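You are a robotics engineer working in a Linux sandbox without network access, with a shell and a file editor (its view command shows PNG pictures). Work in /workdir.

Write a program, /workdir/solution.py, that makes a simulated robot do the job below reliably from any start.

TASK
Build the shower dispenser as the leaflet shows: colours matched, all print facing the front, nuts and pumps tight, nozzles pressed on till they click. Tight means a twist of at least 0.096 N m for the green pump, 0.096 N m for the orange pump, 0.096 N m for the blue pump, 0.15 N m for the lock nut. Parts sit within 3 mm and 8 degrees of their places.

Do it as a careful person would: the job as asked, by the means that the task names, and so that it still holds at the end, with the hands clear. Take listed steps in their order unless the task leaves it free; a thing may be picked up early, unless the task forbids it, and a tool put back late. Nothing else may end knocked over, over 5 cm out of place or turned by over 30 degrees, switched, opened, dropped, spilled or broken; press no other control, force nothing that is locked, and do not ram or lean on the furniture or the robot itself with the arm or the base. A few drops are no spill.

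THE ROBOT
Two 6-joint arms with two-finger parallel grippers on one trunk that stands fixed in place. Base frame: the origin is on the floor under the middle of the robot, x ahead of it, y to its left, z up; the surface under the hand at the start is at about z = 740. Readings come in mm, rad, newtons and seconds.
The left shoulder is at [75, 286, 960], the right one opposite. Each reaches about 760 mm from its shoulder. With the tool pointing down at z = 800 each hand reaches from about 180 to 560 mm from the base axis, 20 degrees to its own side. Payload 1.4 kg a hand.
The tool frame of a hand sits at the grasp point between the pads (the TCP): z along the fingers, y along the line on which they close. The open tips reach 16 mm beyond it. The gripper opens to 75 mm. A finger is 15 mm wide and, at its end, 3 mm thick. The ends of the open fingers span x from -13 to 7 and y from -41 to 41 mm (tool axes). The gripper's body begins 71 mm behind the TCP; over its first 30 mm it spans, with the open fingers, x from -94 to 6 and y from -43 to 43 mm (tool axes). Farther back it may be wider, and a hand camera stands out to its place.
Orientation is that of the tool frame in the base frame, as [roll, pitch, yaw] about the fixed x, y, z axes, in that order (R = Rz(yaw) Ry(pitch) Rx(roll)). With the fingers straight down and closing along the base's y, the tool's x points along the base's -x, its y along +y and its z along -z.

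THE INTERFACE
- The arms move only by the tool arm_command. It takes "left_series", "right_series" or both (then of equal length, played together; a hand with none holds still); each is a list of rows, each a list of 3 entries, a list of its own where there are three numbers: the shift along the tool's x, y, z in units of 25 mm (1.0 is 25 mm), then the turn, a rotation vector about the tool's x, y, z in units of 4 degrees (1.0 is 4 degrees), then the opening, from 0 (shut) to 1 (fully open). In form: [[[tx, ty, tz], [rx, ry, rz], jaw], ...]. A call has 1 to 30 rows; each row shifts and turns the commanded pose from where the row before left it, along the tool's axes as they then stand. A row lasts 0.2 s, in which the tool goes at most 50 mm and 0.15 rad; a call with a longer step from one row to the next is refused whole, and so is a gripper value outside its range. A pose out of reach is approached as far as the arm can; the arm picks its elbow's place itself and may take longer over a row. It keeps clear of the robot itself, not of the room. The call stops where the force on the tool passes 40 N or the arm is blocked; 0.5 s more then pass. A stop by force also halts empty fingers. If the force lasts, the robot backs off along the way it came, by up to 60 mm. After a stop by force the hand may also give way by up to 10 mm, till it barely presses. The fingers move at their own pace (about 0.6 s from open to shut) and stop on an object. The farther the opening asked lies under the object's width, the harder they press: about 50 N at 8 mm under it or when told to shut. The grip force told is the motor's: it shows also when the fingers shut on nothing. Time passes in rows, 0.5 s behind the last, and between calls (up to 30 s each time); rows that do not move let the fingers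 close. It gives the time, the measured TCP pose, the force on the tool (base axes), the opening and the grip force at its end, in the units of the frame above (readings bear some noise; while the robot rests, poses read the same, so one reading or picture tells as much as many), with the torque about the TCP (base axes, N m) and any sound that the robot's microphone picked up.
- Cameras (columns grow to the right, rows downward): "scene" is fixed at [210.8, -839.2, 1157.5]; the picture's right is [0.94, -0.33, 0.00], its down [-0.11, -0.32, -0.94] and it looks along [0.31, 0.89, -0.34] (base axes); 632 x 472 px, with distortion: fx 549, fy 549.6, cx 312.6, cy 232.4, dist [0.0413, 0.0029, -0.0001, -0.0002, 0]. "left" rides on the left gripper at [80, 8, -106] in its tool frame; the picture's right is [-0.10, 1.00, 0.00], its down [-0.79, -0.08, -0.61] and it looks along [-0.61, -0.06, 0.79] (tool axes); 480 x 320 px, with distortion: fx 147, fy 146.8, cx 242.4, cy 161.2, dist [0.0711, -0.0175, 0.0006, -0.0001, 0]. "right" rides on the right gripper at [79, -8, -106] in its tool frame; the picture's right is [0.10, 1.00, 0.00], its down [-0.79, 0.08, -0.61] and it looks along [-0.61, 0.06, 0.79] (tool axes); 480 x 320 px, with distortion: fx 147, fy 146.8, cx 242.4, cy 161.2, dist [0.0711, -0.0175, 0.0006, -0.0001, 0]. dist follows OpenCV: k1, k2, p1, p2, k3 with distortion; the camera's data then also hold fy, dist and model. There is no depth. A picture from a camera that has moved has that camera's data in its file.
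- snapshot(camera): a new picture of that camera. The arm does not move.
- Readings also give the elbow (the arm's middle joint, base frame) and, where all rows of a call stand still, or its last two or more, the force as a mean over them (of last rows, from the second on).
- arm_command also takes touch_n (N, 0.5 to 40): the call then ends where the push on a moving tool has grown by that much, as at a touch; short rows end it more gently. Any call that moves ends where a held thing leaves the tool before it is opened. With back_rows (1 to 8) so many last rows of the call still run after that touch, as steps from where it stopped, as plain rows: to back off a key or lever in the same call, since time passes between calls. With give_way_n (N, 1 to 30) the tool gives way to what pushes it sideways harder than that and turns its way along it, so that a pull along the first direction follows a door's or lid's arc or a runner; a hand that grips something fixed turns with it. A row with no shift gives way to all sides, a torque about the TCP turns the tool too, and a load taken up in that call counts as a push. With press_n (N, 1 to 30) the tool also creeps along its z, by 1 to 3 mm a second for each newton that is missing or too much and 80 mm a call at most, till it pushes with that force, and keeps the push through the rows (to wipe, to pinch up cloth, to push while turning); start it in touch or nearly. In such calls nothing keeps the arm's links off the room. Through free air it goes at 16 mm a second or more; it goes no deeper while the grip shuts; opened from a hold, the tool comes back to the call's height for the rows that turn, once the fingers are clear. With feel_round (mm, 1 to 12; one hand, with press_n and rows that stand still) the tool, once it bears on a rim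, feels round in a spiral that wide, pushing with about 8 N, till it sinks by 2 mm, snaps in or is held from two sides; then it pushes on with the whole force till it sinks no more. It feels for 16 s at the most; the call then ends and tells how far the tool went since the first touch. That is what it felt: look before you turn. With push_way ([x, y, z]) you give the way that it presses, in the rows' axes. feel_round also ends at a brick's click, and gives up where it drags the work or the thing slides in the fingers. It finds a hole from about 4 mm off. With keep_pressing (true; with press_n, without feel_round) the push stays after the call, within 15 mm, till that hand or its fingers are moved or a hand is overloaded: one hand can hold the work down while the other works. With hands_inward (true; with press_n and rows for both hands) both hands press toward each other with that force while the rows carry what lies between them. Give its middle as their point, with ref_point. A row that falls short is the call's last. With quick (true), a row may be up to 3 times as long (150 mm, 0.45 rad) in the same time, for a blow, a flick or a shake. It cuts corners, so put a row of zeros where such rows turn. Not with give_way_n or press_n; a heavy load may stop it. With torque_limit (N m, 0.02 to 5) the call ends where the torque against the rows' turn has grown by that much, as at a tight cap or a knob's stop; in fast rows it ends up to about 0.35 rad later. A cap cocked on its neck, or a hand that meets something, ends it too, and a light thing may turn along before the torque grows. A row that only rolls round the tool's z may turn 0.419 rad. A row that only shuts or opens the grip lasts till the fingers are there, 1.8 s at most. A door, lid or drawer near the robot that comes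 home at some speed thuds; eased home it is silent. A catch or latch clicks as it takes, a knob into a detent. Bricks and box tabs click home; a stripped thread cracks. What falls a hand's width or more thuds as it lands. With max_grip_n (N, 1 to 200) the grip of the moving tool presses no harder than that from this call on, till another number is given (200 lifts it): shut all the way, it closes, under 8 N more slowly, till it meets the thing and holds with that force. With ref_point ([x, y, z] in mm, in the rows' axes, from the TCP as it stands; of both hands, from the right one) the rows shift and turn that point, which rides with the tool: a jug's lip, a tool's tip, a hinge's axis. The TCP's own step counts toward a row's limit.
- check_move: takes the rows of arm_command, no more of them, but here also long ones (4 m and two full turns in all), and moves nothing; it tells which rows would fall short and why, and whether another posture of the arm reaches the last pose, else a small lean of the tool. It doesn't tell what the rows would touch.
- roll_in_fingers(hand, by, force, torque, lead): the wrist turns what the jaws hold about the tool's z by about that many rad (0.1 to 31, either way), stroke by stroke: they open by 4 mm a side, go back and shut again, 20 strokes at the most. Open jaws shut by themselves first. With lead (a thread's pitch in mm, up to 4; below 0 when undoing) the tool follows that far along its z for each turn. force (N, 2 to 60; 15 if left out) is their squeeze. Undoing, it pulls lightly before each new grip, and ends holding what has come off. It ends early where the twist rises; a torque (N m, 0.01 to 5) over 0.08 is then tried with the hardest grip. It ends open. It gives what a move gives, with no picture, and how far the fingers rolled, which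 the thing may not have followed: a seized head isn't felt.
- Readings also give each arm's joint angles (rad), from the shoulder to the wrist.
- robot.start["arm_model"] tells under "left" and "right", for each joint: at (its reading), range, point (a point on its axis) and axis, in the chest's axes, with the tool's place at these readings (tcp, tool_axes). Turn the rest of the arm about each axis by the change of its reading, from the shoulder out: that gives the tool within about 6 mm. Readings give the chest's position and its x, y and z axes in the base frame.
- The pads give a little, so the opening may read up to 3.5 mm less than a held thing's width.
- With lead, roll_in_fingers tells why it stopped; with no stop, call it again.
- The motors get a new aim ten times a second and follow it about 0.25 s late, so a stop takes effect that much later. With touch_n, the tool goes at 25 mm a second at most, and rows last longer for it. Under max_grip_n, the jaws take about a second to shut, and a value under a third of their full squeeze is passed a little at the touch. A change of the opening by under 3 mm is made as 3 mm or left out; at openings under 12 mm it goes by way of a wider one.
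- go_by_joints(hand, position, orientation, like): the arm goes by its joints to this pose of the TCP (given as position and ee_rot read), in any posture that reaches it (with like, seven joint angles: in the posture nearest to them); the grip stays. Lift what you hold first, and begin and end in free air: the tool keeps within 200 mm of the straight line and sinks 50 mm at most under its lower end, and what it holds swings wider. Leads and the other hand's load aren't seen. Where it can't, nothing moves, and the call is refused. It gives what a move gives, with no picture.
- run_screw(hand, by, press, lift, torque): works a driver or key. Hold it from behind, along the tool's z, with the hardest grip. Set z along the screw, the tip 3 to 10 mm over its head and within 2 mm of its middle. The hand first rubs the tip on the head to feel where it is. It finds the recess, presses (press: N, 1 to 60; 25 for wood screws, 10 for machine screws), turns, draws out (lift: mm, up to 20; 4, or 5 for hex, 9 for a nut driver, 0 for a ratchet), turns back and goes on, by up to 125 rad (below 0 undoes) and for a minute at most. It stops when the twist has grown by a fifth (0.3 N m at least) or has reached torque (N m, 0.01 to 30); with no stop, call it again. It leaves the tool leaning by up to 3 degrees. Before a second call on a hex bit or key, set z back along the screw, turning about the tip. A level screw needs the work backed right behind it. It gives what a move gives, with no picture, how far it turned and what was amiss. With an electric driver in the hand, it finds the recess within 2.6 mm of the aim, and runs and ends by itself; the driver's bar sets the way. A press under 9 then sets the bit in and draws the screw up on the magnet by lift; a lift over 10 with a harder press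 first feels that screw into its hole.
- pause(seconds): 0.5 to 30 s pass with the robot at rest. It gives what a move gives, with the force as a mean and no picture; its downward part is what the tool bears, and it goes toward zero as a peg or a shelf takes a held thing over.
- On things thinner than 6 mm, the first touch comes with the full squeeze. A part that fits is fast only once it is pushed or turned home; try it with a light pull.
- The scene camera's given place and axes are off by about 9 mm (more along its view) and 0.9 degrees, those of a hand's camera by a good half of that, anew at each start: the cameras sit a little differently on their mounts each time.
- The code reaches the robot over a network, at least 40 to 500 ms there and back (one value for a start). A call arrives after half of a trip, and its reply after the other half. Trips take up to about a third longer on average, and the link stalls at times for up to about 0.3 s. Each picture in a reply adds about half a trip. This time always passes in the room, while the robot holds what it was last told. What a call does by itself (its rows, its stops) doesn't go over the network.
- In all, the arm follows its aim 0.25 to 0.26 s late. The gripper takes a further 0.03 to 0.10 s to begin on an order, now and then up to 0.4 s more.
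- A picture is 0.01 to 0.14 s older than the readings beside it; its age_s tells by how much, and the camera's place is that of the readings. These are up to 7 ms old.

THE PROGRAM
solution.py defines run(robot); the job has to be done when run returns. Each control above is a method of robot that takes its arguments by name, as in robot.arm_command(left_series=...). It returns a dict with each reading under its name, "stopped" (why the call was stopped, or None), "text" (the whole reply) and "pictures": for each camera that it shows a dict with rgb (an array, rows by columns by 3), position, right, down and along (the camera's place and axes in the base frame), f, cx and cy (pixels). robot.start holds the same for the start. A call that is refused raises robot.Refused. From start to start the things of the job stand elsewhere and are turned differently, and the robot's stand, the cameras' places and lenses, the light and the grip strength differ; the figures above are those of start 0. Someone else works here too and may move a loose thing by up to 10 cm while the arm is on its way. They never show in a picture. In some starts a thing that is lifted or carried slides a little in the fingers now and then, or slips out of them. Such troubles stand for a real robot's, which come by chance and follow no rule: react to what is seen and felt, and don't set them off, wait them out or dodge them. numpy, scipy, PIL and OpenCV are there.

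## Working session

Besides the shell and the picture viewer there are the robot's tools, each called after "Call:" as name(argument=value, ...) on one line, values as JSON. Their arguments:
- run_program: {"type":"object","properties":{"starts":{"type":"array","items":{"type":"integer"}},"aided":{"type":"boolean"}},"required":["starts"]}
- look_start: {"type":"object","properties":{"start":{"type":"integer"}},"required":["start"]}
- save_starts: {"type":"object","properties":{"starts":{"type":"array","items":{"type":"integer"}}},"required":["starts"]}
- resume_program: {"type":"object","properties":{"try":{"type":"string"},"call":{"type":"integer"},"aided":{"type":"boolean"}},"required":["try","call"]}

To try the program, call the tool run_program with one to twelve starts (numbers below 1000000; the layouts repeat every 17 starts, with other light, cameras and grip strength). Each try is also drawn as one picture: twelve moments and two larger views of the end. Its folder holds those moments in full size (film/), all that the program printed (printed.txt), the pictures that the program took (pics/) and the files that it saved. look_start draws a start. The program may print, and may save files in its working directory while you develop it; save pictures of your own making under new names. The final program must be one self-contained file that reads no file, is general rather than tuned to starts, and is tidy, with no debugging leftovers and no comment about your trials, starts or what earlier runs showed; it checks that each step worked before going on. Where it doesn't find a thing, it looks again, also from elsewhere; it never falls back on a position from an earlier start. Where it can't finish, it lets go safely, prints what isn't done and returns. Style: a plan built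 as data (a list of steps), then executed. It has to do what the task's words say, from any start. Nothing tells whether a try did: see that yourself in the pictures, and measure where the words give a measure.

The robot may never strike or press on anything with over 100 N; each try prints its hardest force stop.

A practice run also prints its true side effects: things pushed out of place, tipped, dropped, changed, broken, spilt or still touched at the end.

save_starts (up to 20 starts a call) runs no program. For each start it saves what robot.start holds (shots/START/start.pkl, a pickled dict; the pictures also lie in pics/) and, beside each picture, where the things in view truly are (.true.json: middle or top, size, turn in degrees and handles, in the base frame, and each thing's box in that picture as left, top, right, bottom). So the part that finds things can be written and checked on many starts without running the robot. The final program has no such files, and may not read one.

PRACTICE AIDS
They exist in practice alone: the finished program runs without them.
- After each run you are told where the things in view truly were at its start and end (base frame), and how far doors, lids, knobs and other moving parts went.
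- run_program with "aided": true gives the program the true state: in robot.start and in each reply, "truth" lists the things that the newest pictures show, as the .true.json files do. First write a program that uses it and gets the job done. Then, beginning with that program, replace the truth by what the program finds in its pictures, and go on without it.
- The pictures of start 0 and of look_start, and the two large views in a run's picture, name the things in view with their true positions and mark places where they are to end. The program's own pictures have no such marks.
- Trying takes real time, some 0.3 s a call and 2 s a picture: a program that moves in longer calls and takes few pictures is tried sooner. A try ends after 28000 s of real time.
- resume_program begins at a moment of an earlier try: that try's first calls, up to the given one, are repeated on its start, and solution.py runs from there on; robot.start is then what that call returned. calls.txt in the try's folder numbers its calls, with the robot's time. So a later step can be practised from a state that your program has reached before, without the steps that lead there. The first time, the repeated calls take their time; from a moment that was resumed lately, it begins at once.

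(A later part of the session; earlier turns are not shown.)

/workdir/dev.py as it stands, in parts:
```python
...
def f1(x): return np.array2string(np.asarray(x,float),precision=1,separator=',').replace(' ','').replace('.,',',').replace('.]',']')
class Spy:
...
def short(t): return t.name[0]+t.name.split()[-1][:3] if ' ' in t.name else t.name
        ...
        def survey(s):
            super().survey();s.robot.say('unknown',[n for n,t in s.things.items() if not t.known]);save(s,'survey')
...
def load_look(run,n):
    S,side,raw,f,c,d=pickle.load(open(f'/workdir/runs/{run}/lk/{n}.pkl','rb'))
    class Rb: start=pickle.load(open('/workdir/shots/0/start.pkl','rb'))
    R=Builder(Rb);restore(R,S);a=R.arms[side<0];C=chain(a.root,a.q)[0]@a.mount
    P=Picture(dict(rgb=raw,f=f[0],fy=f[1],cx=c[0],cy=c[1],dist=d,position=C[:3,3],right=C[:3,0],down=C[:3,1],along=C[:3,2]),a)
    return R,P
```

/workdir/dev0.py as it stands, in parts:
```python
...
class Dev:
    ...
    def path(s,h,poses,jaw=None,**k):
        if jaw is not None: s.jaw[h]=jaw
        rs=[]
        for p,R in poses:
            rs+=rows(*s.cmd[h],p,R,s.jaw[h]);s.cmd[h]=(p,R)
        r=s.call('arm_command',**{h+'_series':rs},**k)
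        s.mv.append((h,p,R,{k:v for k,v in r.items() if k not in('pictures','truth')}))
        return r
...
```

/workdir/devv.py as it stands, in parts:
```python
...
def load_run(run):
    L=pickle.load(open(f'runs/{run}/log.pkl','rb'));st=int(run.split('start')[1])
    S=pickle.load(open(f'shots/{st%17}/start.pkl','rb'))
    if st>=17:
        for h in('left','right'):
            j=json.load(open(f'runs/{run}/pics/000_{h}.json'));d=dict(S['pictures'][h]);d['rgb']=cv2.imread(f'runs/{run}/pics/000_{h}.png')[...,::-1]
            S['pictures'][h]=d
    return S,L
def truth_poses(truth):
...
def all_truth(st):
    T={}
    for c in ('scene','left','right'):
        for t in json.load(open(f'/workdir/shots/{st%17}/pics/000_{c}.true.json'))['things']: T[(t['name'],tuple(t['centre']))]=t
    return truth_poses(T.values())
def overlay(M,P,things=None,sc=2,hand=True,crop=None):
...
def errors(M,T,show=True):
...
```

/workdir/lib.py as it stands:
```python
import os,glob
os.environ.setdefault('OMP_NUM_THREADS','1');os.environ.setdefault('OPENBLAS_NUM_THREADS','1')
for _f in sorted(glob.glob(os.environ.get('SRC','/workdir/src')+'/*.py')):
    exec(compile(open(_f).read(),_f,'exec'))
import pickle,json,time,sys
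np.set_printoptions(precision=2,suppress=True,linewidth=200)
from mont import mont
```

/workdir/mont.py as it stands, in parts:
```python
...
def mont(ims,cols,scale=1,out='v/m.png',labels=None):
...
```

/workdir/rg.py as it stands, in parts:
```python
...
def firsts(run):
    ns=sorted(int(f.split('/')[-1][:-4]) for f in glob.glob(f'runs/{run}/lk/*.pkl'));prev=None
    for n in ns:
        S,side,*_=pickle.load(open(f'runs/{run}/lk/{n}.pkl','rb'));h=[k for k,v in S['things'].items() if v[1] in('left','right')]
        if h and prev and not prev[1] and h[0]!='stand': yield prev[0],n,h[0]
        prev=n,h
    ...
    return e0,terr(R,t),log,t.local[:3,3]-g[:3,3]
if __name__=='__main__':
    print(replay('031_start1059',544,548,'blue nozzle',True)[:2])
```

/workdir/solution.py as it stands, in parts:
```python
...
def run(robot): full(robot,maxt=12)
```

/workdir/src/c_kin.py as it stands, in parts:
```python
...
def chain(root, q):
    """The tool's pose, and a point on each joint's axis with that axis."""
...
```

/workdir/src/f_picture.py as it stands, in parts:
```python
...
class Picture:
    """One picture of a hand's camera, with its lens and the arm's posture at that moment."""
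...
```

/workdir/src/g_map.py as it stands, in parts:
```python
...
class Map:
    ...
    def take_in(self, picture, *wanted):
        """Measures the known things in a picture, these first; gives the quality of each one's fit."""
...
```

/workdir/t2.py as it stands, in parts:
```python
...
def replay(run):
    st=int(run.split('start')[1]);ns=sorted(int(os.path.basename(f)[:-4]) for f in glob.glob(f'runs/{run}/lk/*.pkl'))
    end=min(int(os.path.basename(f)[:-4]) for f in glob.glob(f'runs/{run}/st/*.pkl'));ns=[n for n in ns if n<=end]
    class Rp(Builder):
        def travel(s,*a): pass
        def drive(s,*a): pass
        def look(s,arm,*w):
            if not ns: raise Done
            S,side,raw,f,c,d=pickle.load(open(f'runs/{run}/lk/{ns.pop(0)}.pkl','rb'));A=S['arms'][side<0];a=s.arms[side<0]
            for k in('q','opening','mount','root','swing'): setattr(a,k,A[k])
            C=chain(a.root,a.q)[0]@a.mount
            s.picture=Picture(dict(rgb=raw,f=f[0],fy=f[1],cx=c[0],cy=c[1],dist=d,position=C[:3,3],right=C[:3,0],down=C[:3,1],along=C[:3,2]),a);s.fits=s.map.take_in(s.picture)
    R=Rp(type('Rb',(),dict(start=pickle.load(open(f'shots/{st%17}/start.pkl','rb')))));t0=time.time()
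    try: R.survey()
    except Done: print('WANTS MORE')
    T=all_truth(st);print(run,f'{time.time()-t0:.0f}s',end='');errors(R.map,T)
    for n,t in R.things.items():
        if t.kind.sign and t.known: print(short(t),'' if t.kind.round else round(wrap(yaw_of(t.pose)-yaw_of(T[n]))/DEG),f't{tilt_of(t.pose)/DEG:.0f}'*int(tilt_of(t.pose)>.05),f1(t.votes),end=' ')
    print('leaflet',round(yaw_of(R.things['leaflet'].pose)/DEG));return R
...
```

```bash
cd /workdir && cat devv.py | head -80; cat > t3.py <<'EOF'
# verbose replay of a survey
from dev import *
class Done(Exception): pass
def replay(run,show=True,cls=Builder):
    st=int(run.split('start')[1]);ns=sorted(int(os.path.basename(f)[:-4]) for f in glob.glob(f'runs/{run}/lk/*.pkl'))
    end=min(int(os.path.basename(f)[:-4]) for f in glob.glob(f'runs/{run}/st/*.pkl'));ns=[n for n in ns if n<=end];T=all_truth(st);ims=[]
    class Rp(cls):
        def travel(s,*a): pass
        def drive(s,*a): pass
        def look(s,arm,*w):
            if s.picture is not None:
                print('   known',*[f"{short(t)}{f1((t.pose-T[n])[:3,3].round())}" for n,t in s.things.items() if t.known and n in T][:8],'| off',*[f1(a.errors[0]/DEG)+f1(a.errors[4,3:]/DEG) for a in s.arms])
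                ims.append(overlay(s.map,s.picture,sc=1,hand=False))
            if not ns: raise Done
            n=ns.pop(0)
            S,side,raw,f,c,d=pickle.load(open(f'runs/{run}/lk/{n}.pkl','rb'));A=S['arms'][side<0];a=s.arms[side<0]
            for k in('q','opening','mount','root','swing'): setattr(a,k,A[k])
            C=chain(a.root,a.q)[0]@a.mount
            s.picture=Picture(dict(rgb=raw,f=f[0],fy=f[1],cx=c[0],cy=c[1],dist=d,position=C[:3,3],right=C[:3,0],down=C[:3,1],along=C[:3,2]),a);s.fits=s.map.take_in(s.picture)
            print(n,a.name,*[f'{short(t)}:{v:.2f}' for t,v in s.fits.items() if v is not None])
    R=Rp(type('Rb',(),dict(start=pickle.load(open(f'shots/{st%17}/start.pkl','rb')))));t0=time.time()
    try: R.survey()
    except Done: print('WANTS MORE')
    errors(R.map,T)
    if show: mont(ims[:12],3,1)
    return R
if __name__=='__main__': replay(sys.argv[1])
EOF
python3 t3.py 031_start1062 2>&1 | cut -c1-250 | head -32
```

```text
from lib import *
def load_run(run):
    L=pickle.load(open(f'runs/{run}/log.pkl','rb'));st=int(run.split('start')[1])
    S=pickle.load(open(f'shots/{st%17}/start.pkl','rb'))
    if st>=17:
        for h in('left','right'):
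            j=json.load(open(f'runs/{run}/pics/000_{h}.json'));d=dict(S['pictures'][h]);d['rgb']=cv2.imread(f'runs/{run}/pics/000_{h}.png')[...,::-1]
            S['pictures'][h]=d
    return S,L
def truth_poses(truth):
    out={};nuts=['first nut','second nut']
    for t in truth:
        T=frame([*t['centre'][:2],t['foot_top_z'][0]],about(Z,t['yaw']*DEG));n=t['name'].replace('dispenser ','').replace('lock ','')
        if 'nozzle' in n: T=T@frame([0,11.5,0])
        if n=='nut':
            if not nuts: continue
            n=nuts.pop(0)
        out[n]=T
    return out
def all_truth(st):
    T={}
    for c in ('scene','left','right'):
        for t in json.load(open(f'/workdir/shots/{st%17}/pics/000_{c}.true.json'))['things']: T[(t['name'],tuple(t['centre']))]=t
    return truth_poses(T.values())
def overlay(M,P,things=None,sc=2,hand=True,crop=None):
    im=cv2.resize(P.raw[...,::-1],None,fx=sc,fy=sc,interpolation=cv2.INTER_CUBIC)
    def dots(u,c):
        for x,y in ((u[P.shows(u,1)]+.5)*sc-.5).round().astype(int): im[y,x]=c
    for t in things or M.known():
        e=M.edge_points(P,t);dots(P.pixels(apply(t.pose,e[0])),(255,0,255))
    if hand:
        a,b,_=P.hand.lines(apply(inverse(P.tool),P.pose[:3,3]));pts=(a[:,None]+(b-a)[:,None]*np.linspace(0,1,25)[:,None]).reshape(-1,3)
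        pts=pts[pts[:,2]>-90];dots(P.pixels(apply(P.tool,pts)),(0,255,255))
    if crop: im=im[crop[1]*sc:crop[3]*sc,crop[0]*sc:crop[2]*sc]
    return im
def errors(M,T,show=True):
    names=[n for n in T if n in M.things and M.things[n].known]
    T=dict(T)
    if 'first nut' in names:
        nuts=[T['first nut'],T['second nut']]
        for n in('first nut','second nut'):
            if M.things[n].known: T[n]=min(nuts,key=lambda p:norm(p[:3,3]-M.things[n].pose[:3,3]))
    A=np.array([M.things[n].pose[:2,3] for n in names]);B=np.array([T[n][:2,3] for n in names]);ok=norm(A-B)<35
    a,b=A-A[ok].mean(0),B-B[ok].mean(0);an=np.arctan2((a[ok,0]*b[ok,1]-a[ok,1]*b[ok,0]).sum(),(a*b)[ok].sum());e=a@about(Z,an)[:2,:2].T-b
    out={}
    for n,x in zip(names,e):
        y=wrap(yaw_of(M.things[n].pose)+an-yaw_of(T[n]))/DEG;k=M.things[n].kind
        per=90 if 'flask' in n else 180 if n=='bar' or 'plate' in n else 360
        out[n]=(norm(x),0 if k.round else (y+per/2)%per-per/2,M.things[n].pose[2,3]-T[n][2,3])
    if show: print(' gauge',A[ok].mean(0)-B[ok].mean(0),round(an/DEG,2),' '.join(f"{n[0]}{n.split()[-1][:3]}:{v[0]:.1f}/{v[1]:.0f}" for n,v in out.items()),'MISSING',[n for n,t in M.things.items() if not t.known])
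    return out
def load_survey(run):
    M0,Ps=pickle.load(open(f'runs/{run}/survey.pkl','rb'));st=int(run.split('start')[1])
    M=Map(pickle.load(open(f'shots/{st}/start.pkl','rb')))
    for P in Ps: P.arm=M.arms[P.arm.side<0];P.place()
    return M0,M,Ps,all_truth(st)
def depth_in(kind, points):
    """How deep the deepest of the points lies in the shape; below zero outside."""
    return np.max([-(points @ solid.planes[:, :3].T + solid.planes[:, 3]).max(-1).min(-1)
                   for solid in kind.solids], 0)


6 left
   known ofla[31,-18,-0] bfla[-17,-41,-0] | off [0,0.1,0,2.5,-0.3,0.6][0,-0,-0] [0,0,0,1.7,0,0][0,0,0]
8 left ofla:0.90 bfla:0.00
   known ofla[14,-17,0] bfla[-28,-24,-0] | off [-0,-0.1,0.1,1.9,-0.5,4.8][0.5,0.3,-0] [0,0,0,1.7,0,0][0,0,0]
10 left ofla:0.00 bfla:0.93
   known stand[-22,-25,0] gfla[-33,-32,-0] ofla[16,-16,0] bfla[-20,-26,-0] | off [-0,-0.1,-0,1.2,-0.1,4.4][0.1,0.3,0] [0,0,0,1.7,0,0][0,0,0]
12 left stand:0.00 gfla:0.00 ofla:0.00 bfla:0.00
   known stand[-22,-25,0] bar[-27,8,0] gfla[-34,-32,-0] ofla[16,-16,0] bfla[-20,-26,-0] | off [-0,-0.2,-0,1.2,-0,4.4][0.1,0.4,0] [0,0,0,1.7,0,0][0,0,0]
14 left stand:0.00 gfla:0.81 bfla:0.90 bar:0.60
   known stand[-20,-20,-0] bar[-20,9,0] gfla[-26,-28,-0] ofla[18,-10,0] bfla[-18,-21,0] | off [-0.3,0.8,-0.1,-1.1,0.3,4.4][0,1,0] [0,0,0,1.7,0,0][0,0,0]
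16 left stand:0.75 gfla:0.95 ofla:0.00 bfla:0.98 bar:0.61
   known stand[-20,-20,-0] bar[-20,9,0] gfla[-27,-27,-0] ofla[17,-10,0] bfla[-19,-21,0] | off [-0.3,0.8,-0,-1,0.5,4.6][0.2,0.8,0] [0,0,0,1.7,0,0][0,0,0]
18 left stand:0.00 gfla:0.00 ofla:0.00 bfla:0.00 bar:0.00
   known stand[-20,-20,-0] bar[-20,9,0] gfla[-27,-27,-0] ofla[17,-10,0] bfla[-19,-21,0] | off [-0.3,0.8,-0,-1,0.5,4.6][0.2,0.8,0] [0,0,0,1.7,0,0][0,0,0]
21 right stand:0.70 gfla:0.90 bfla:0.98 bar:0.00
   known stand[-19,-16,-0] bar[-18,11,0] gfla[-26,-22,-0] ofla[16,-7,0] bfla[-20,-17,0] | off [0,0.9,-0.1,-1,0.6,4.7][0.1,0.8,0] [-0.3,-0,-0.2,0.1,-0.2,-6.3][0.2,-0.1,0.1]
23 right
   known stand[-19,-16,-0] bar[-18,11,0] gfla[-26,-22,-0] ofla[16,-7,0] bfla[-20,-17,0] | off [0,0.9,-0.1,-1,0.6,4.7][0.1,0.8,0] [-0.3,-0,-0.2,0.1,-0.2,-6.3][0.2,-0.1,0.1]
25 right stand:0.71 gfla:0.91
   known stand[-15,-18,-0] bar[-15,9,0] gfla[-22,-23,-0] ofla[19,-9,0] bfla[-16,-19,0] | off [0,0.9,0.2,-1.2,0.5,4.8][0.1,0.8,0] [0.4,-0.7,-0.4,0.9,-0.1,-7.2][0.4,-0,0.1]
27 right stand:0.00 gfla:0.00 bar:0.00
   known stand[-15,-18,-0] bar[-15,9,0] gfla[-22,-23,-0] ofla[19,-9,0] bfla[-16,-19,0] | off [0,0.9,0.2,-1.2,0.5,4.8][0.1,0.8,0] [0.4,-0.7,-0.4,0.9,-0.1,-7.2][0.4,-0,0.1]
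29 right stand:0.00 ofla:0.92 bfla:0.00 bar:0.00
   known stand[-16,-21,-0] bar[-15,5,0] gfla[-24,-25,-0] ofla[16,-14,0] bfla[-18,-22,0] | off [0.3,0.8,0.2,-1.2,0.6,4.7][0.1,0.8,0] [-0.1,-0.9,0.1,0.5,-0.4,-6.5][0.2,0.1,0.2]
31 right stand:0.00 ofla:0.76 bar:0.00
   known stand[-15,-20,0] bar[-15,6,0] gfla[-23,-24,-0] ofla[15,-12,0] bfla[-18,-20,0] | off [0.4,0.9,0.2,-1.2,0.6,4.7][0.2,0.8,0] [-0.1,-1.5,0.2,1.2,-0.6,-6.5][-0.2,-0.2,0.2]
33 right stand:0.82 bar:0.63
   known stand[-13,-19,-0] bar[-14,-17,0] gfla[-22,-23,-0] gnam[-15,-19,-0] ofla[14,-12,0] onam[-14,-20,-0] bfla[-17,-20,0] | off [0.4,0.8,0.6,-1.7,1.2,4.8][0.4,0.8,-0] [-0.2,-1.7,0.3,1.3,-0.5,-6.5][-0,0.3,0.2]
36 left stand:0.00 bar:0.00
   known stand[-13,-19,-0] bar[-14,-17,0] gfla[-22,-23,-0] gnam[-15,-19,-0] ofla[14,-12,0] onam[-14,-20,-0] bfla[-17,-20,0] | off [0.4,0.8,0.6,-1.7,1.2,4.8][0.4,0.8,-0] [-0.2,-1.7,0.3,1.3,-0.5,-6.5][-0,0.3,0.2]
38 left stand:0.00 gfla:0.00 ofla:0.00 bfla:0.00 gnam:0.00 onam:0.00
   known stand[-13,-19,-0] bar[-14,-17,0] gfla[-22,-23,-0] gnam[-15,-19,-0] ofla[14,-12,0] onam[-14,-20,-0] bfla[-17,-20,0] | off [0.4,0.8,0.6,-1.7,1.2,4.8][0.4,0.8,-0] [-0.2,-1.7,0.3,1.3,-0.5,-6.5][-0,0.3,0.2]
```

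```bash
cd /workdir && python3 - <<'EOF'
from dev import *
for n in (6,8,10,12,14,16,18,21,29,36):
    tr=pickle.load(open(f'runs/031_start1062/lk/{n}.tru','rb'))
    T=truth_poses(tr);L=all_truth(1062)
    print(n,*[f"{k[0]}{k.split()[-1][:3]}{f1((T[k]-L[k])[:3,3])}" for k in T if k in L and ('flask' in k or k in('stand','bar'))])
EOF
```

```text
6 ssta[0,0,0] gfla[0,-1,0] ofla[0,0,0] bfla[0,0,0] bbar[0,0,0]
8 ssta[0,0,0] gfla[0,-1,0] ofla[0,0,0] bfla[0,0,0] bbar[0,0,0]
10 ssta[0,0,0] gfla[0,-1,0] ofla[0,0,0] bfla[0,0,0] bbar[0,0,0]
12 ssta[0,0,0] gfla[0,-1,0] ofla[0,0,0] bfla[0,0,0] bbar[0,0,0]
14 ssta[0,0,0] gfla[0,-1,0] ofla[0,0,0] bfla[0,0,0] bbar[0,0,0]
16 ssta[0,0,0] gfla[0,-1,0] ofla[0,0,0] bfla[0,0,0] bbar[0,0,0]
18 ssta[0,0,0] gfla[0,-1,0] ofla[0,0,0] bfla[0,0,0] bbar[0,0,0]
21 ssta[0,0,0] gfla[0,-1,0] ofla[0,0,0] bfla[0,0,0] bbar[0,0,0]
29 ssta[0,0,0] gfla[0,-1,0] ofla[0,0,0] bfla[0,0,0] bbar[0,0,0]
36 ssta[0,0,0] gfla[0,-1,0] ofla[0,0,0] bfla[0,0,0] bbar[0,0,0]
```

View /workdir/v/m.png

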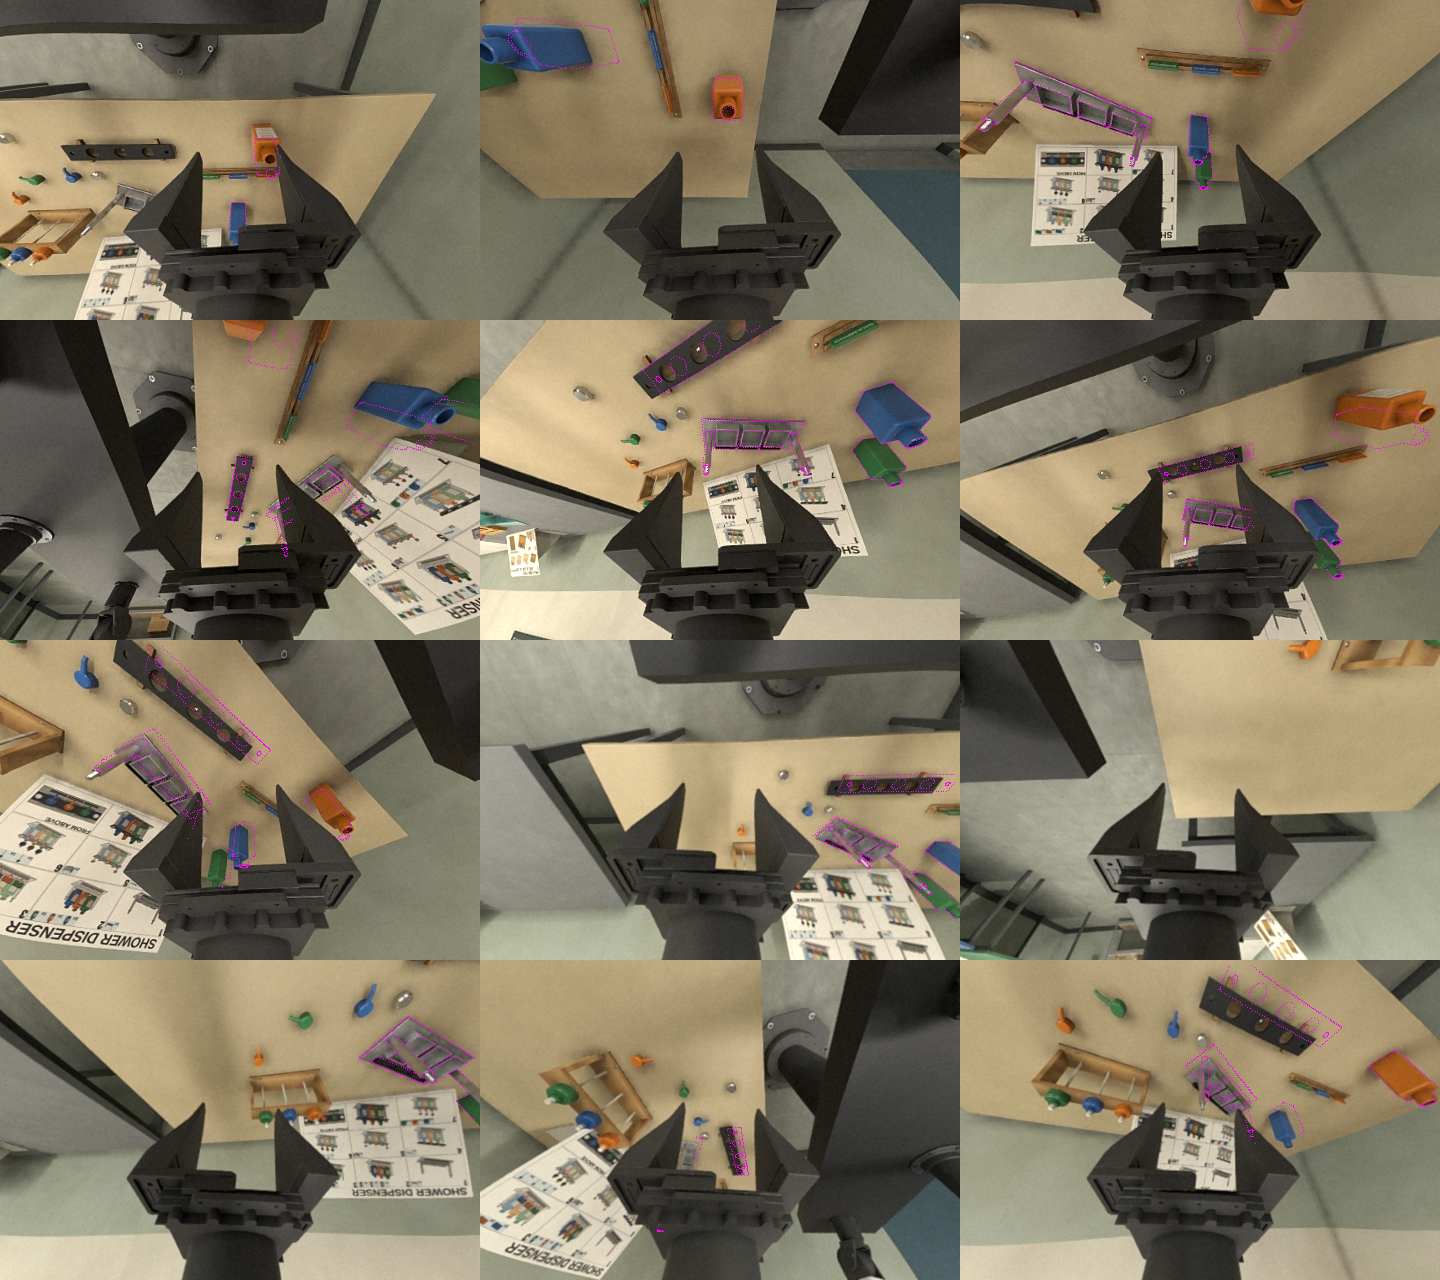

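```bash
cd /workdir && for r in runs/02[7-9]_* runs/03*_*; do [ -f $r/log.txt ] && echo -n "$(basename $r):$(awk -F'[][|]' '$2<=33' $r/log.txt | grep ' look' | sed 's/.*bad//' | wc -w) "; done; echo; cat src/a_base.py | sed -n 1,40p; sed -n 195,251p src/d_things.py
```

```text
027_start11:0 028_start11:0 029_start1037:4 029_start1039:1 029_start1041:1 029_start1043:6 029_start1044:3 029_start1045:1 029_start1046:2 029_start1047:5 029_start1048:4 029_start1050:4 029_start1052:1 029_start1053:5 030_start1047:0 031_start1054:3 031_start1055:7 031_start1057:3 031_start1059:11 031_start1060:5 031_start1061:2 031_start1062:23 031_start1066:6 031_start1067:2 031_start1068:5 031_start1069:10 031_start1070:0 
import contextlib
import functools
import itertools
from collections import defaultdict, namedtuple

import cv2
import numpy as np
from scipy.spatial import ConvexHull
from scipy.spatial.transform import Rotation

cv2.setNumThreads(1)

TABLE = 740.0
DEG = np.pi / 180
X, Y, Z = np.eye(3)
COLOURS = ("green", "orange", "blue")
PAINTS = ("table", "steel", "white", "black", "wood") + COLOURS
SHADES = np.array([(1.13, 1, 0.72), (1.02, 1, 0.92), (1.02, 1, 0.92), (1, 1, 1), (1.45, 1, 0.52),
                   (0.5, 1, 0.5), (2.1, 1, 0.28), (0.55, 1, 1.6)])      # red, green and blue of each paint


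class Trouble(Exception):
    """A step did not go as planned."""


class Stopped(Trouble):
    """The robot ended a move early."""


class NoGrasp(Trouble):
    """No chain of grasps takes a thing to where it is wanted."""


# ---------------------------------------------------------------- poses
# Poses are 4 x 4 matrices in mm; most helpers also take whole arrays of them.

def norm(vector):
    return np.linalg.norm(vector, axis=-1)


    fingers = [finger(sign, *part) for sign in (-1, 1) for part in (sections[:2], sections[1:])]
    stalk = Solid([[x, 8 * side + y, z + rise] for x, z in ((-20, -108), (80, -118))
                   for y in (-5, 5) for rise in (-5, 5)], "black")
    return [*fingers, block("black", -44, 0, (-88, -71), 100, 86), rod("black", -44, 0, (-195, -88), 62),
            stalk, block("black", 86, 8 * side, (-128, -106), 20, 26)]


class Thing:
    """A thing of the job, placed in the room, in a hand or on another thing."""

    def __init__(self, name, kind, slot):
        self.name, self.kind, self.slot = name, kind, slot
        self.parent, self.local, self.known = None, frame((400, 0, TABLE)) @ spun(Z, -90), False
        self.votes = np.zeros(len(kind.sign.twins) if kind.sign else 1)     # for each twin being the true one
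        self.tried = []         # tool poses at which a hand has reached for it
        self.gripped = frame()  # its pose in the hand as that took it
        self.latched = False    # whether it was heard to click home

    @property
    def pose(self):
        return self.local if self.parent is None else self.parent.pose @ self.local

    @property
    def base(self):
        """The thing that it stands on in the end, or itself."""
        return self.parent.base if isinstance(self.parent, Thing) else self

    @property
    def middle(self):
        return apply(self.pose, self.kind.middle)

    @property
    def sure(self):
        """Whether it is known which way round the thing is."""
        return (self.votes[0] - self.votes[1:] > SURE).all()

    def turn_to(self, twin):
        """Takes this twin for the true one."""
        twins = self.kind.sign.twins
        order = np.abs((twins[twin] @ twins)[:, None] - twins).sum((2, 3)).argmin(1)
        self.local, self.gripped, self.votes = self.local @ twins[twin], self.gripped @ twins[twin], self.votes[order]

    def turn_like(self, pose):
        """Takes the twin that lies most like this pose; a round thing on its side gets its own y upward."""
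        if self.kind.sign:
            self.turn_to(norm(step_between(pose, self.pose @ self.kind.sign.twins)[:, 3:]).argmin())
        if self.kind.round and abs(self.pose[2, 2]) < 0.95:
            self.local = self.local @ frame(rotation=about(Z, np.arctan2(-self.pose[2, 0], self.pose[2, 1])))


def make_things(first_slot):
    kinds = {"stand": stand_kind(), "bar": bar_kind(), "first nut": nut_kind(), "second nut": nut_kind(),
             "rack": rack_kind(), "holder": holder_kind(), "cradle": cradle_kind(), "leaflet": leaflet_kind()}
    for colour in COLOURS:
        kinds |= {f"{colour} flask": flask_kind(colour), f"{colour} nameplate": plate_kind(colour),
                  f"{colour} pump": pump_kind(colour), f"{colour} nozzle": nozzle_kind(colour)}
    return {name: Thing(name, kind, first_slot + 6 * k + np.arange(6)) for k, (name, kind) in enumerate(kinds.items())}
```

```bash
cd /workdir && for r in 031_start1059 031_start1069 031_start1055; do echo $r; awk -F'[][|]' '$2<=33' runs/$r/log.txt | grep ' look' | sed 's/.*look//' | tr '\n' ';'; echo; done; sed -n 1,190p src/d_things.py
```

```text
031_start1059
 l bad; l bad; l bad bfla; l bad gfla; l bad; l bad stand gfla; l bad gfla bfla; r bad gfla; r bad; r bad; r bad gfla; r bad gfla; r bad gfla; r bad stand;
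031_start1069
 l bad; l bad; l bad; l bad stand bfla; l bad; l bad; l bad; r bad ofla bfla bar; r bad; r bad bfla; r bad bfla; r bad stand ofla; r bad bfla; r bad;
031_start1055
 l bad; l bad; l bad gfla; l bad stand gfla; l bad stand; l bad stand ofla; l bad; r bad gfla; r bad; r bad; r bad; r bad; r bad; r bad;


# ---------------------------------------------------------------- the things
# Each has its origin in the middle of its foot, and its front towards its own -y.

POCKETS = dict(zip(COLOURS, (-62.0, 0.0, 62.0)))
POSTS = (-106.0, 106.0)
ROW, SLOT_ROW = 8.0, -33.0
FLOOR, SLOT_TOP, POCKET_TOP, POST_TOP, STUD_TOP = 5.6, 15.0, 25.4, 113.6, 131.2

PAD = np.array([-1.0, 0, 9])    # the middle of the fingers' ends, in the tool's frame
ALL_ROUND = np.arange(0, 360, 15)
Grasp = namedtuple("Grasp", "pose width cost")

# A thing's shape may fit in several turns, its twins. The sign tells which is the true one: probes on a face
# and beside them, the face's normal, a test of their colours, and from how far that can be told.
Sign = namedtuple("Sign", "twins inner outer normal test reach")
SURE = 0.8      # the lead in votes that settles it; one near, square look gives one vote


class Kind(Shape):
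    """A shape with its marks (patches of one paint that give it away), its ways of resting and its grasps."""

    def __init__(self, solids, marks, rests, grasps=(), weight=0.0, round_=False, sign=None, least=0.45, faces_us=False,
                 slack=0.0, parks=None, **lines):
        super().__init__(solids, **lines)
        self.marks, self.rests, self.grasps = marks, rests, grasps
        self.slack = slack      # degrees by which it may lean when it is set down
        self.weight, self.round, self.sign, self.least, self.faces_us = weight, round_, sign, least, faces_us
        self.parks = parks or [pose for pose in rests if apply(pose, self.corners)[:, 2].min() < TABLE + 1]


def rest(height, axis=Z, degrees=0):
    return frame((0, 0, TABLE + height)) @ spun(axis, degrees)


def pinches(tips, width, headings, pitches, best=10, cost=0.0):
    """Grasps that lean about the closing line, with the fingers' lowest corners at the point given."""
    heading, pitch = grid(headings, pitches).T
    rise = 7 * np.cos(pitch * DEG) + np.maximum(8 * np.sin(pitch * DEG), -3 * np.sin(pitch * DEG))
    poses = aimed(tips + np.outer(rise, Z), heading, pitch) @ frame(-PAD)
    return [Grasp(pose, width, cost + abs(lean - best) / 60) for pose, lean in zip(poses, pitch)]


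def pinches_lying(rest_, points, height, width, pitches=(-33, -22, -5, 15, 35, 49)):
    """Grasps of a thing that lies on its side: across its axis, at these points of it, this high over the table."""
    heading = np.arctan2(rest_[1, 2], rest_[0, 2]) / DEG
    return [grasp._replace(pose=inverse(rest_) @ grasp.pose) for x, y, _ in apply(rest_, points)
            for grasp in pinches((x, y, TABLE + height), width, (heading, heading + 180), pitches, cost=1.5)]


def on_axis(*heights):
    return np.outer(heights, Z)


def on_front(y, across, up):
    return np.insert(grid(across, up), 1, y, axis=1)


def is_printed(colour, share, inner, outer):
    """From -1 to 1: whether the inner probes have lost this share of the colour that the outer ones have."""
    plain, inner, outer = (np.log(rgb) - np.log(rgb).mean() for rgb in (SHADES[PAINTS.index(colour)], inner + 2, outer + 2))
    inner, outer = np.array([inner, outer]) @ plain / (plain @ plain)
    return np.clip(2.5 * (outer - inner) / max(outer, 0.4) / share - 1.25, -1, 1)


def is_closed(inner, outer):
    """From -1 to 1: whether the inner colour is as bright as the outer one."""
    return np.clip((0.3 - abs(np.log((inner.mean() + 4) / (outer.mean() + 4)))) / 0.2, -1, 1)


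def stand_kind():
    solids, ridges = [block("steel", 0, 0, (0, FLOOR), 240, 88)], []
    for x in POCKETS.values():
        solids.append(block("black", x, SLOT_ROW, (FLOOR, SLOT_TOP), 57, 11))
        ridges.append(loop(np.array([[1, 1], [-1, 1], [-1, -1], [1, -1]]) * 25.25 + [x, ROW], POCKET_TOP))
        for side in (-25.25, 25.25):
            solids += [block("steel", x + side, ROW, (FLOOR, POCKET_TOP), 2.5, 53, drawn=False),
                       block("steel", x, ROW + side, (FLOOR, POCKET_TOP), 53, 2.5, drawn=False)]
    for x in POSTS:
        solids += [rod("steel", x, ROW, (FLOOR, POST_TOP), 13.8), rod("steel", x, ROW, (POST_TOP - 1, STUD_TOP), 7.8, (0, 1))]
    marks = [Mark(block("grey", 0, 0, (0, 8), 240, 88)), Mark(block("black", 0, SLOT_ROW, (5, 14), 181, 11), 0.3)]
    grasps = [grasp for x in (-31, 31) for grasp in pinches((x, ROW, 10), 14, (90, -90), range(-20, 60, 10))]
    return Kind(solids, marks, [rest(0)], grasps, weight=9.0, ridges=ridges)


def flask_kind(colour):
    solids = [block(colour, 0, 0, (0, 102.8), 46, 46, 5, (3, 4)), rod(colour, 0, 0, (102, 130), 22.9)]
    marks = [Mark(block(colour, 0, 0, (1, 102), 44, 44)), Mark(drum(colour, (104, 130), 23), 0.3)]
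    grasps = pinches((0, 0, 108), 22.9, ALL_ROUND, (-42, -25, 0, 15, 25, 35, 50, 60, 70, 80), best=20)
    twins, across = spun(Z, (0, 90, 180, 270)), np.linspace(-13, 13, 5)
    rests = [rest(0), *rest(23, X, 90) @ twins]
    grasps += [grasp for lying in rests[1:] for grasp in pinches_lying(lying, on_axis(50), 17.0, 46, (-15, 10, 35))]
    sign = Sign(twins, on_front(-23, across, np.linspace(40, 84, 8)),
                on_front(-23, across, (18, 26, 96)), -Y, functools.partial(is_printed, colour, 0.9), 700)
    return Kind(solids, marks, rests[:2], grasps, weight=0.6, sign=sign, parks=rests, rims=[rim(0, 0, 130, 17)])


def plate_kind(colour):
    twins = np.array([np.eye(4), spun(Z, 180), *[frame(28 * Z) @ spun(axis, 180) for axis in (X, Y)]])
    flat = rest(1.9, X, -90)
    grasps = pinches((0, 0, 16), 49.2, (90,), (-35, -20, 0, 10, 20, 30, 45, 50, 55), best=45)
    grasps += pinches((0, -2, 22), 49.2, (90,), (30, 45, 55), best=45, cost=3)
    grasps += pinches((0, 0, 16), 3.8, (0,), (-20, 0, 20, 40), cost=0.5)
    grasps += pinches_lying(flat, on_axis(23), 1.0, 49.2)
    grasps = [grasp._replace(pose=twin @ grasp.pose) for twin in twins for grasp in grasps]
    across = np.linspace(-19, 19, 20)
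    sign = Sign(twins, on_front(-1.9, across, (17, 18.7, 20.3, 22)), on_front(-1.9, across[::2], (8, 12)), -Y,
                functools.partial(is_printed, colour, 0.5), 280)
    return Kind([block(colour, 0, 0, (0, 28), 49.2, 3.8)], [Mark(block(colour, 0, 0, (5, 28), 49.2, 3.8))],
                [rest(4), rest(0), flat, flat @ twins[1]], grasps, sign=sign)


def bar_kind():
    holes = [(x, 0, 6, 26) for x in POCKETS.values()]
    rims = [rim(*hole) for hole in holes] + [rim(x, 0, 6, 9) for x in POSTS]
    marks = [Mark(block("grey", 0, 0, (0, 6), 240, 40), holes=holes)]
    grasps = [grasp for x, z, cost in ((0, -2.5, 0), (0, 1.5, 2), (-31, 1.5, 3), (31, 1.5, 3), (-85, 1.5, 5), (85, 1.5, 5))
              for grasp in pinches((x, 0, z), 40, (0, 180), range(-10, 60, 10), cost=cost)]
    grasps += [grasp for y in (-15.7, 15.7) for grasp in pinches((0, y, 0.5), 8.6, (0, 180), (10, 20, 30), cost=2)]    # by a hole
    return Kind([block("black", 0, 0, (0, 6), 240, 40)], marks, [rest(10), rest(0)], grasps, weight=0.5, rims=rims)


def nut_kind():
    twins, lying = np.array([np.eye(4), frame(16 * Z) @ spun(Y, 180)]), rest(10.7, X, 90)
    grasps = pinches((0, 0, 4), 21.4, ALL_ROUND, (-15, 0, 10, 20, 30, 40, 50))
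    grasps += [grasp._replace(pose=twins[1] @ grasp.pose) for grasp in pinches((0, 0, 4), 21.4, ALL_ROUND[::2], (-33, 10, 49))]
    grasps += [grasp._replace(pose=spun(Z, yaw) @ grasp.pose) for yaw in ALL_ROUND[::3]
               for grasp in pinches_lying(lying, on_axis(2, 14), 5.0, 21.4)]
    ring = np.c_[outline(2, 2, 1, 8), np.zeros(8)]
    sign = Sign(twins, 1.8 * ring + 16 * Z, 7 * ring + 16 * Z, Z, is_closed, 300)
    return Kind([rod("steel", 0, 0, (0, 16), 21.4, (0, 2))], [Mark(drum("grey", (0, 15), 21))], [rest(0), lying], grasps,
                round_=True, sign=sign, least=0.3, slack=12.0)


def pump_kind(colour):
    solids = [rod(colour, 0, 0, (97.3, 114.3), 31.8, (0, 1.5)), rod(colour, 0, 0, (113, 122.4), 15),
              rod("white", 0, 0, (121, 134), 7.2), rod("white", 0, 0, (80, 98), 12), rod("white", 0, 0, (0, 81), 5.2)]
    grasps = pinches((0, 0, 101), 31.8, ALL_ROUND, (-42, -30, 0, 10, 20, 30, 40, 52, 62, 72, 82))
    turned = rest(134, Y, 180)
    grasps += [grasp._replace(pose=inverse(turned) @ grasp.pose)
               for grasp in pinches((0, 0, TABLE + 23), 31.8, ALL_ROUND[::2], (30, 50, 58), cost=1.5)]
    marks = [Mark(drum(colour, (97, 115), 32)), Mark(drum("white", (5, 96), 8), 0.8)]
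    rests = [rest(10), rest(15.9, X, 90), rest(2.6, X, 82.2), rest(76, X, 123), turned]
    return Kind(solids, marks, rests, grasps, round_=True, slack=12.0, parks=rests[1:2])


def nozzle_kind(colour):
    solids = [rod(colour, 0, 0, (0, 17.8), 21.2, (0, 1.5)), block(colour, 0, -21, (11, 17), 6.7, 26)]
    marks = [Mark(drum(colour, (0, 18), 21.5)), Mark(block(colour, 0, -24, (11, 17), 6.7, 20), 0.7)]
    headings = [middle + side for middle in (90, -90) for side in range(-30, 31, 15)]
    grasps = pinches((0, 0, 4), 21.2, headings, (-15, 0, 10, 20, 30, 40, 50))
    turned = rest(17.8, Y, 180)
    across = pinches((0, 0, TABLE + 3), 21.2, (90, -90), (-15, 10, 35), cost=1.5)
    along = pinches((0, -11.9, TABLE + 1), 44.6, (-12, 12, 168, 192), (-33, 49), cost=1.5)
    grasps += [grasp._replace(pose=inverse(turned) @ grasp.pose) for grasp in across + along]
    sides = [rest(10.6, Y, 90 * side) @ spun(Z, 12 * side) for side in (1, -1)]
    grasps += [grasp for side in sides for grasp in pinches_lying(side, on_axis(14) - 11.9 * Y, 2.0, 44.6)]
    return Kind(solids, marks, [rest(0), turned, *sides], grasps, slack=12.0)


def rack_kind():
    solids = [block("wood", 0, 0, (0, 4), 180, 62, drawn=False), block("wood", 0, 0, (98.6, 107.4), 180, 39),
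              *[block("wood", x, 0, (4, 99), 7.5, 39) for x in (-86, 86)]]
    return Kind(solids, [Mark(block("wood", 0, 0, (0, 107), 180, 42))], [rest(0)])


def holder_kind():
    solids = [block("wood", 0, 0, (0, 4), 240, 24, drawn=False), block("wood", 0, 0, (0, 14), 210, 12, drawn=False)]
    return Kind(solids, [Mark(block("wood", 0, 0, (0, 6), 240, 24))], [rest(0)])


def cradle_kind():
    """The two wooden supports that the bar lies on."""
    supports = [block("wood", x, 0, (0, 13), 14, 62, drawn=False) for x in (-82, 82)]
    return Kind([*supports, block("wood", 0, 0, (0, 4), 164, 14, drawn=False)], [], [rest(0)])


def leaflet_kind():
    """The slanted board on its foot; its origin is the middle of its lower edge."""
    def prism(paint, *profile):
        return Solid([[x, y, z] for x in (-213, 213) for y, z in profile], paint, drawn=False)

    board = (0, 0), (170, 250), (173, 248), (3, -2)
    return Kind([prism("white", *board, (170, 0))], [Mark(prism("grey", *board))], [rest(0)], faces_us=True)


def hand_solids(side, opening):
    """Fingers, body, and last the camera with its stalk, in the tool's frame."""
    def finger(sign, *sections):
```

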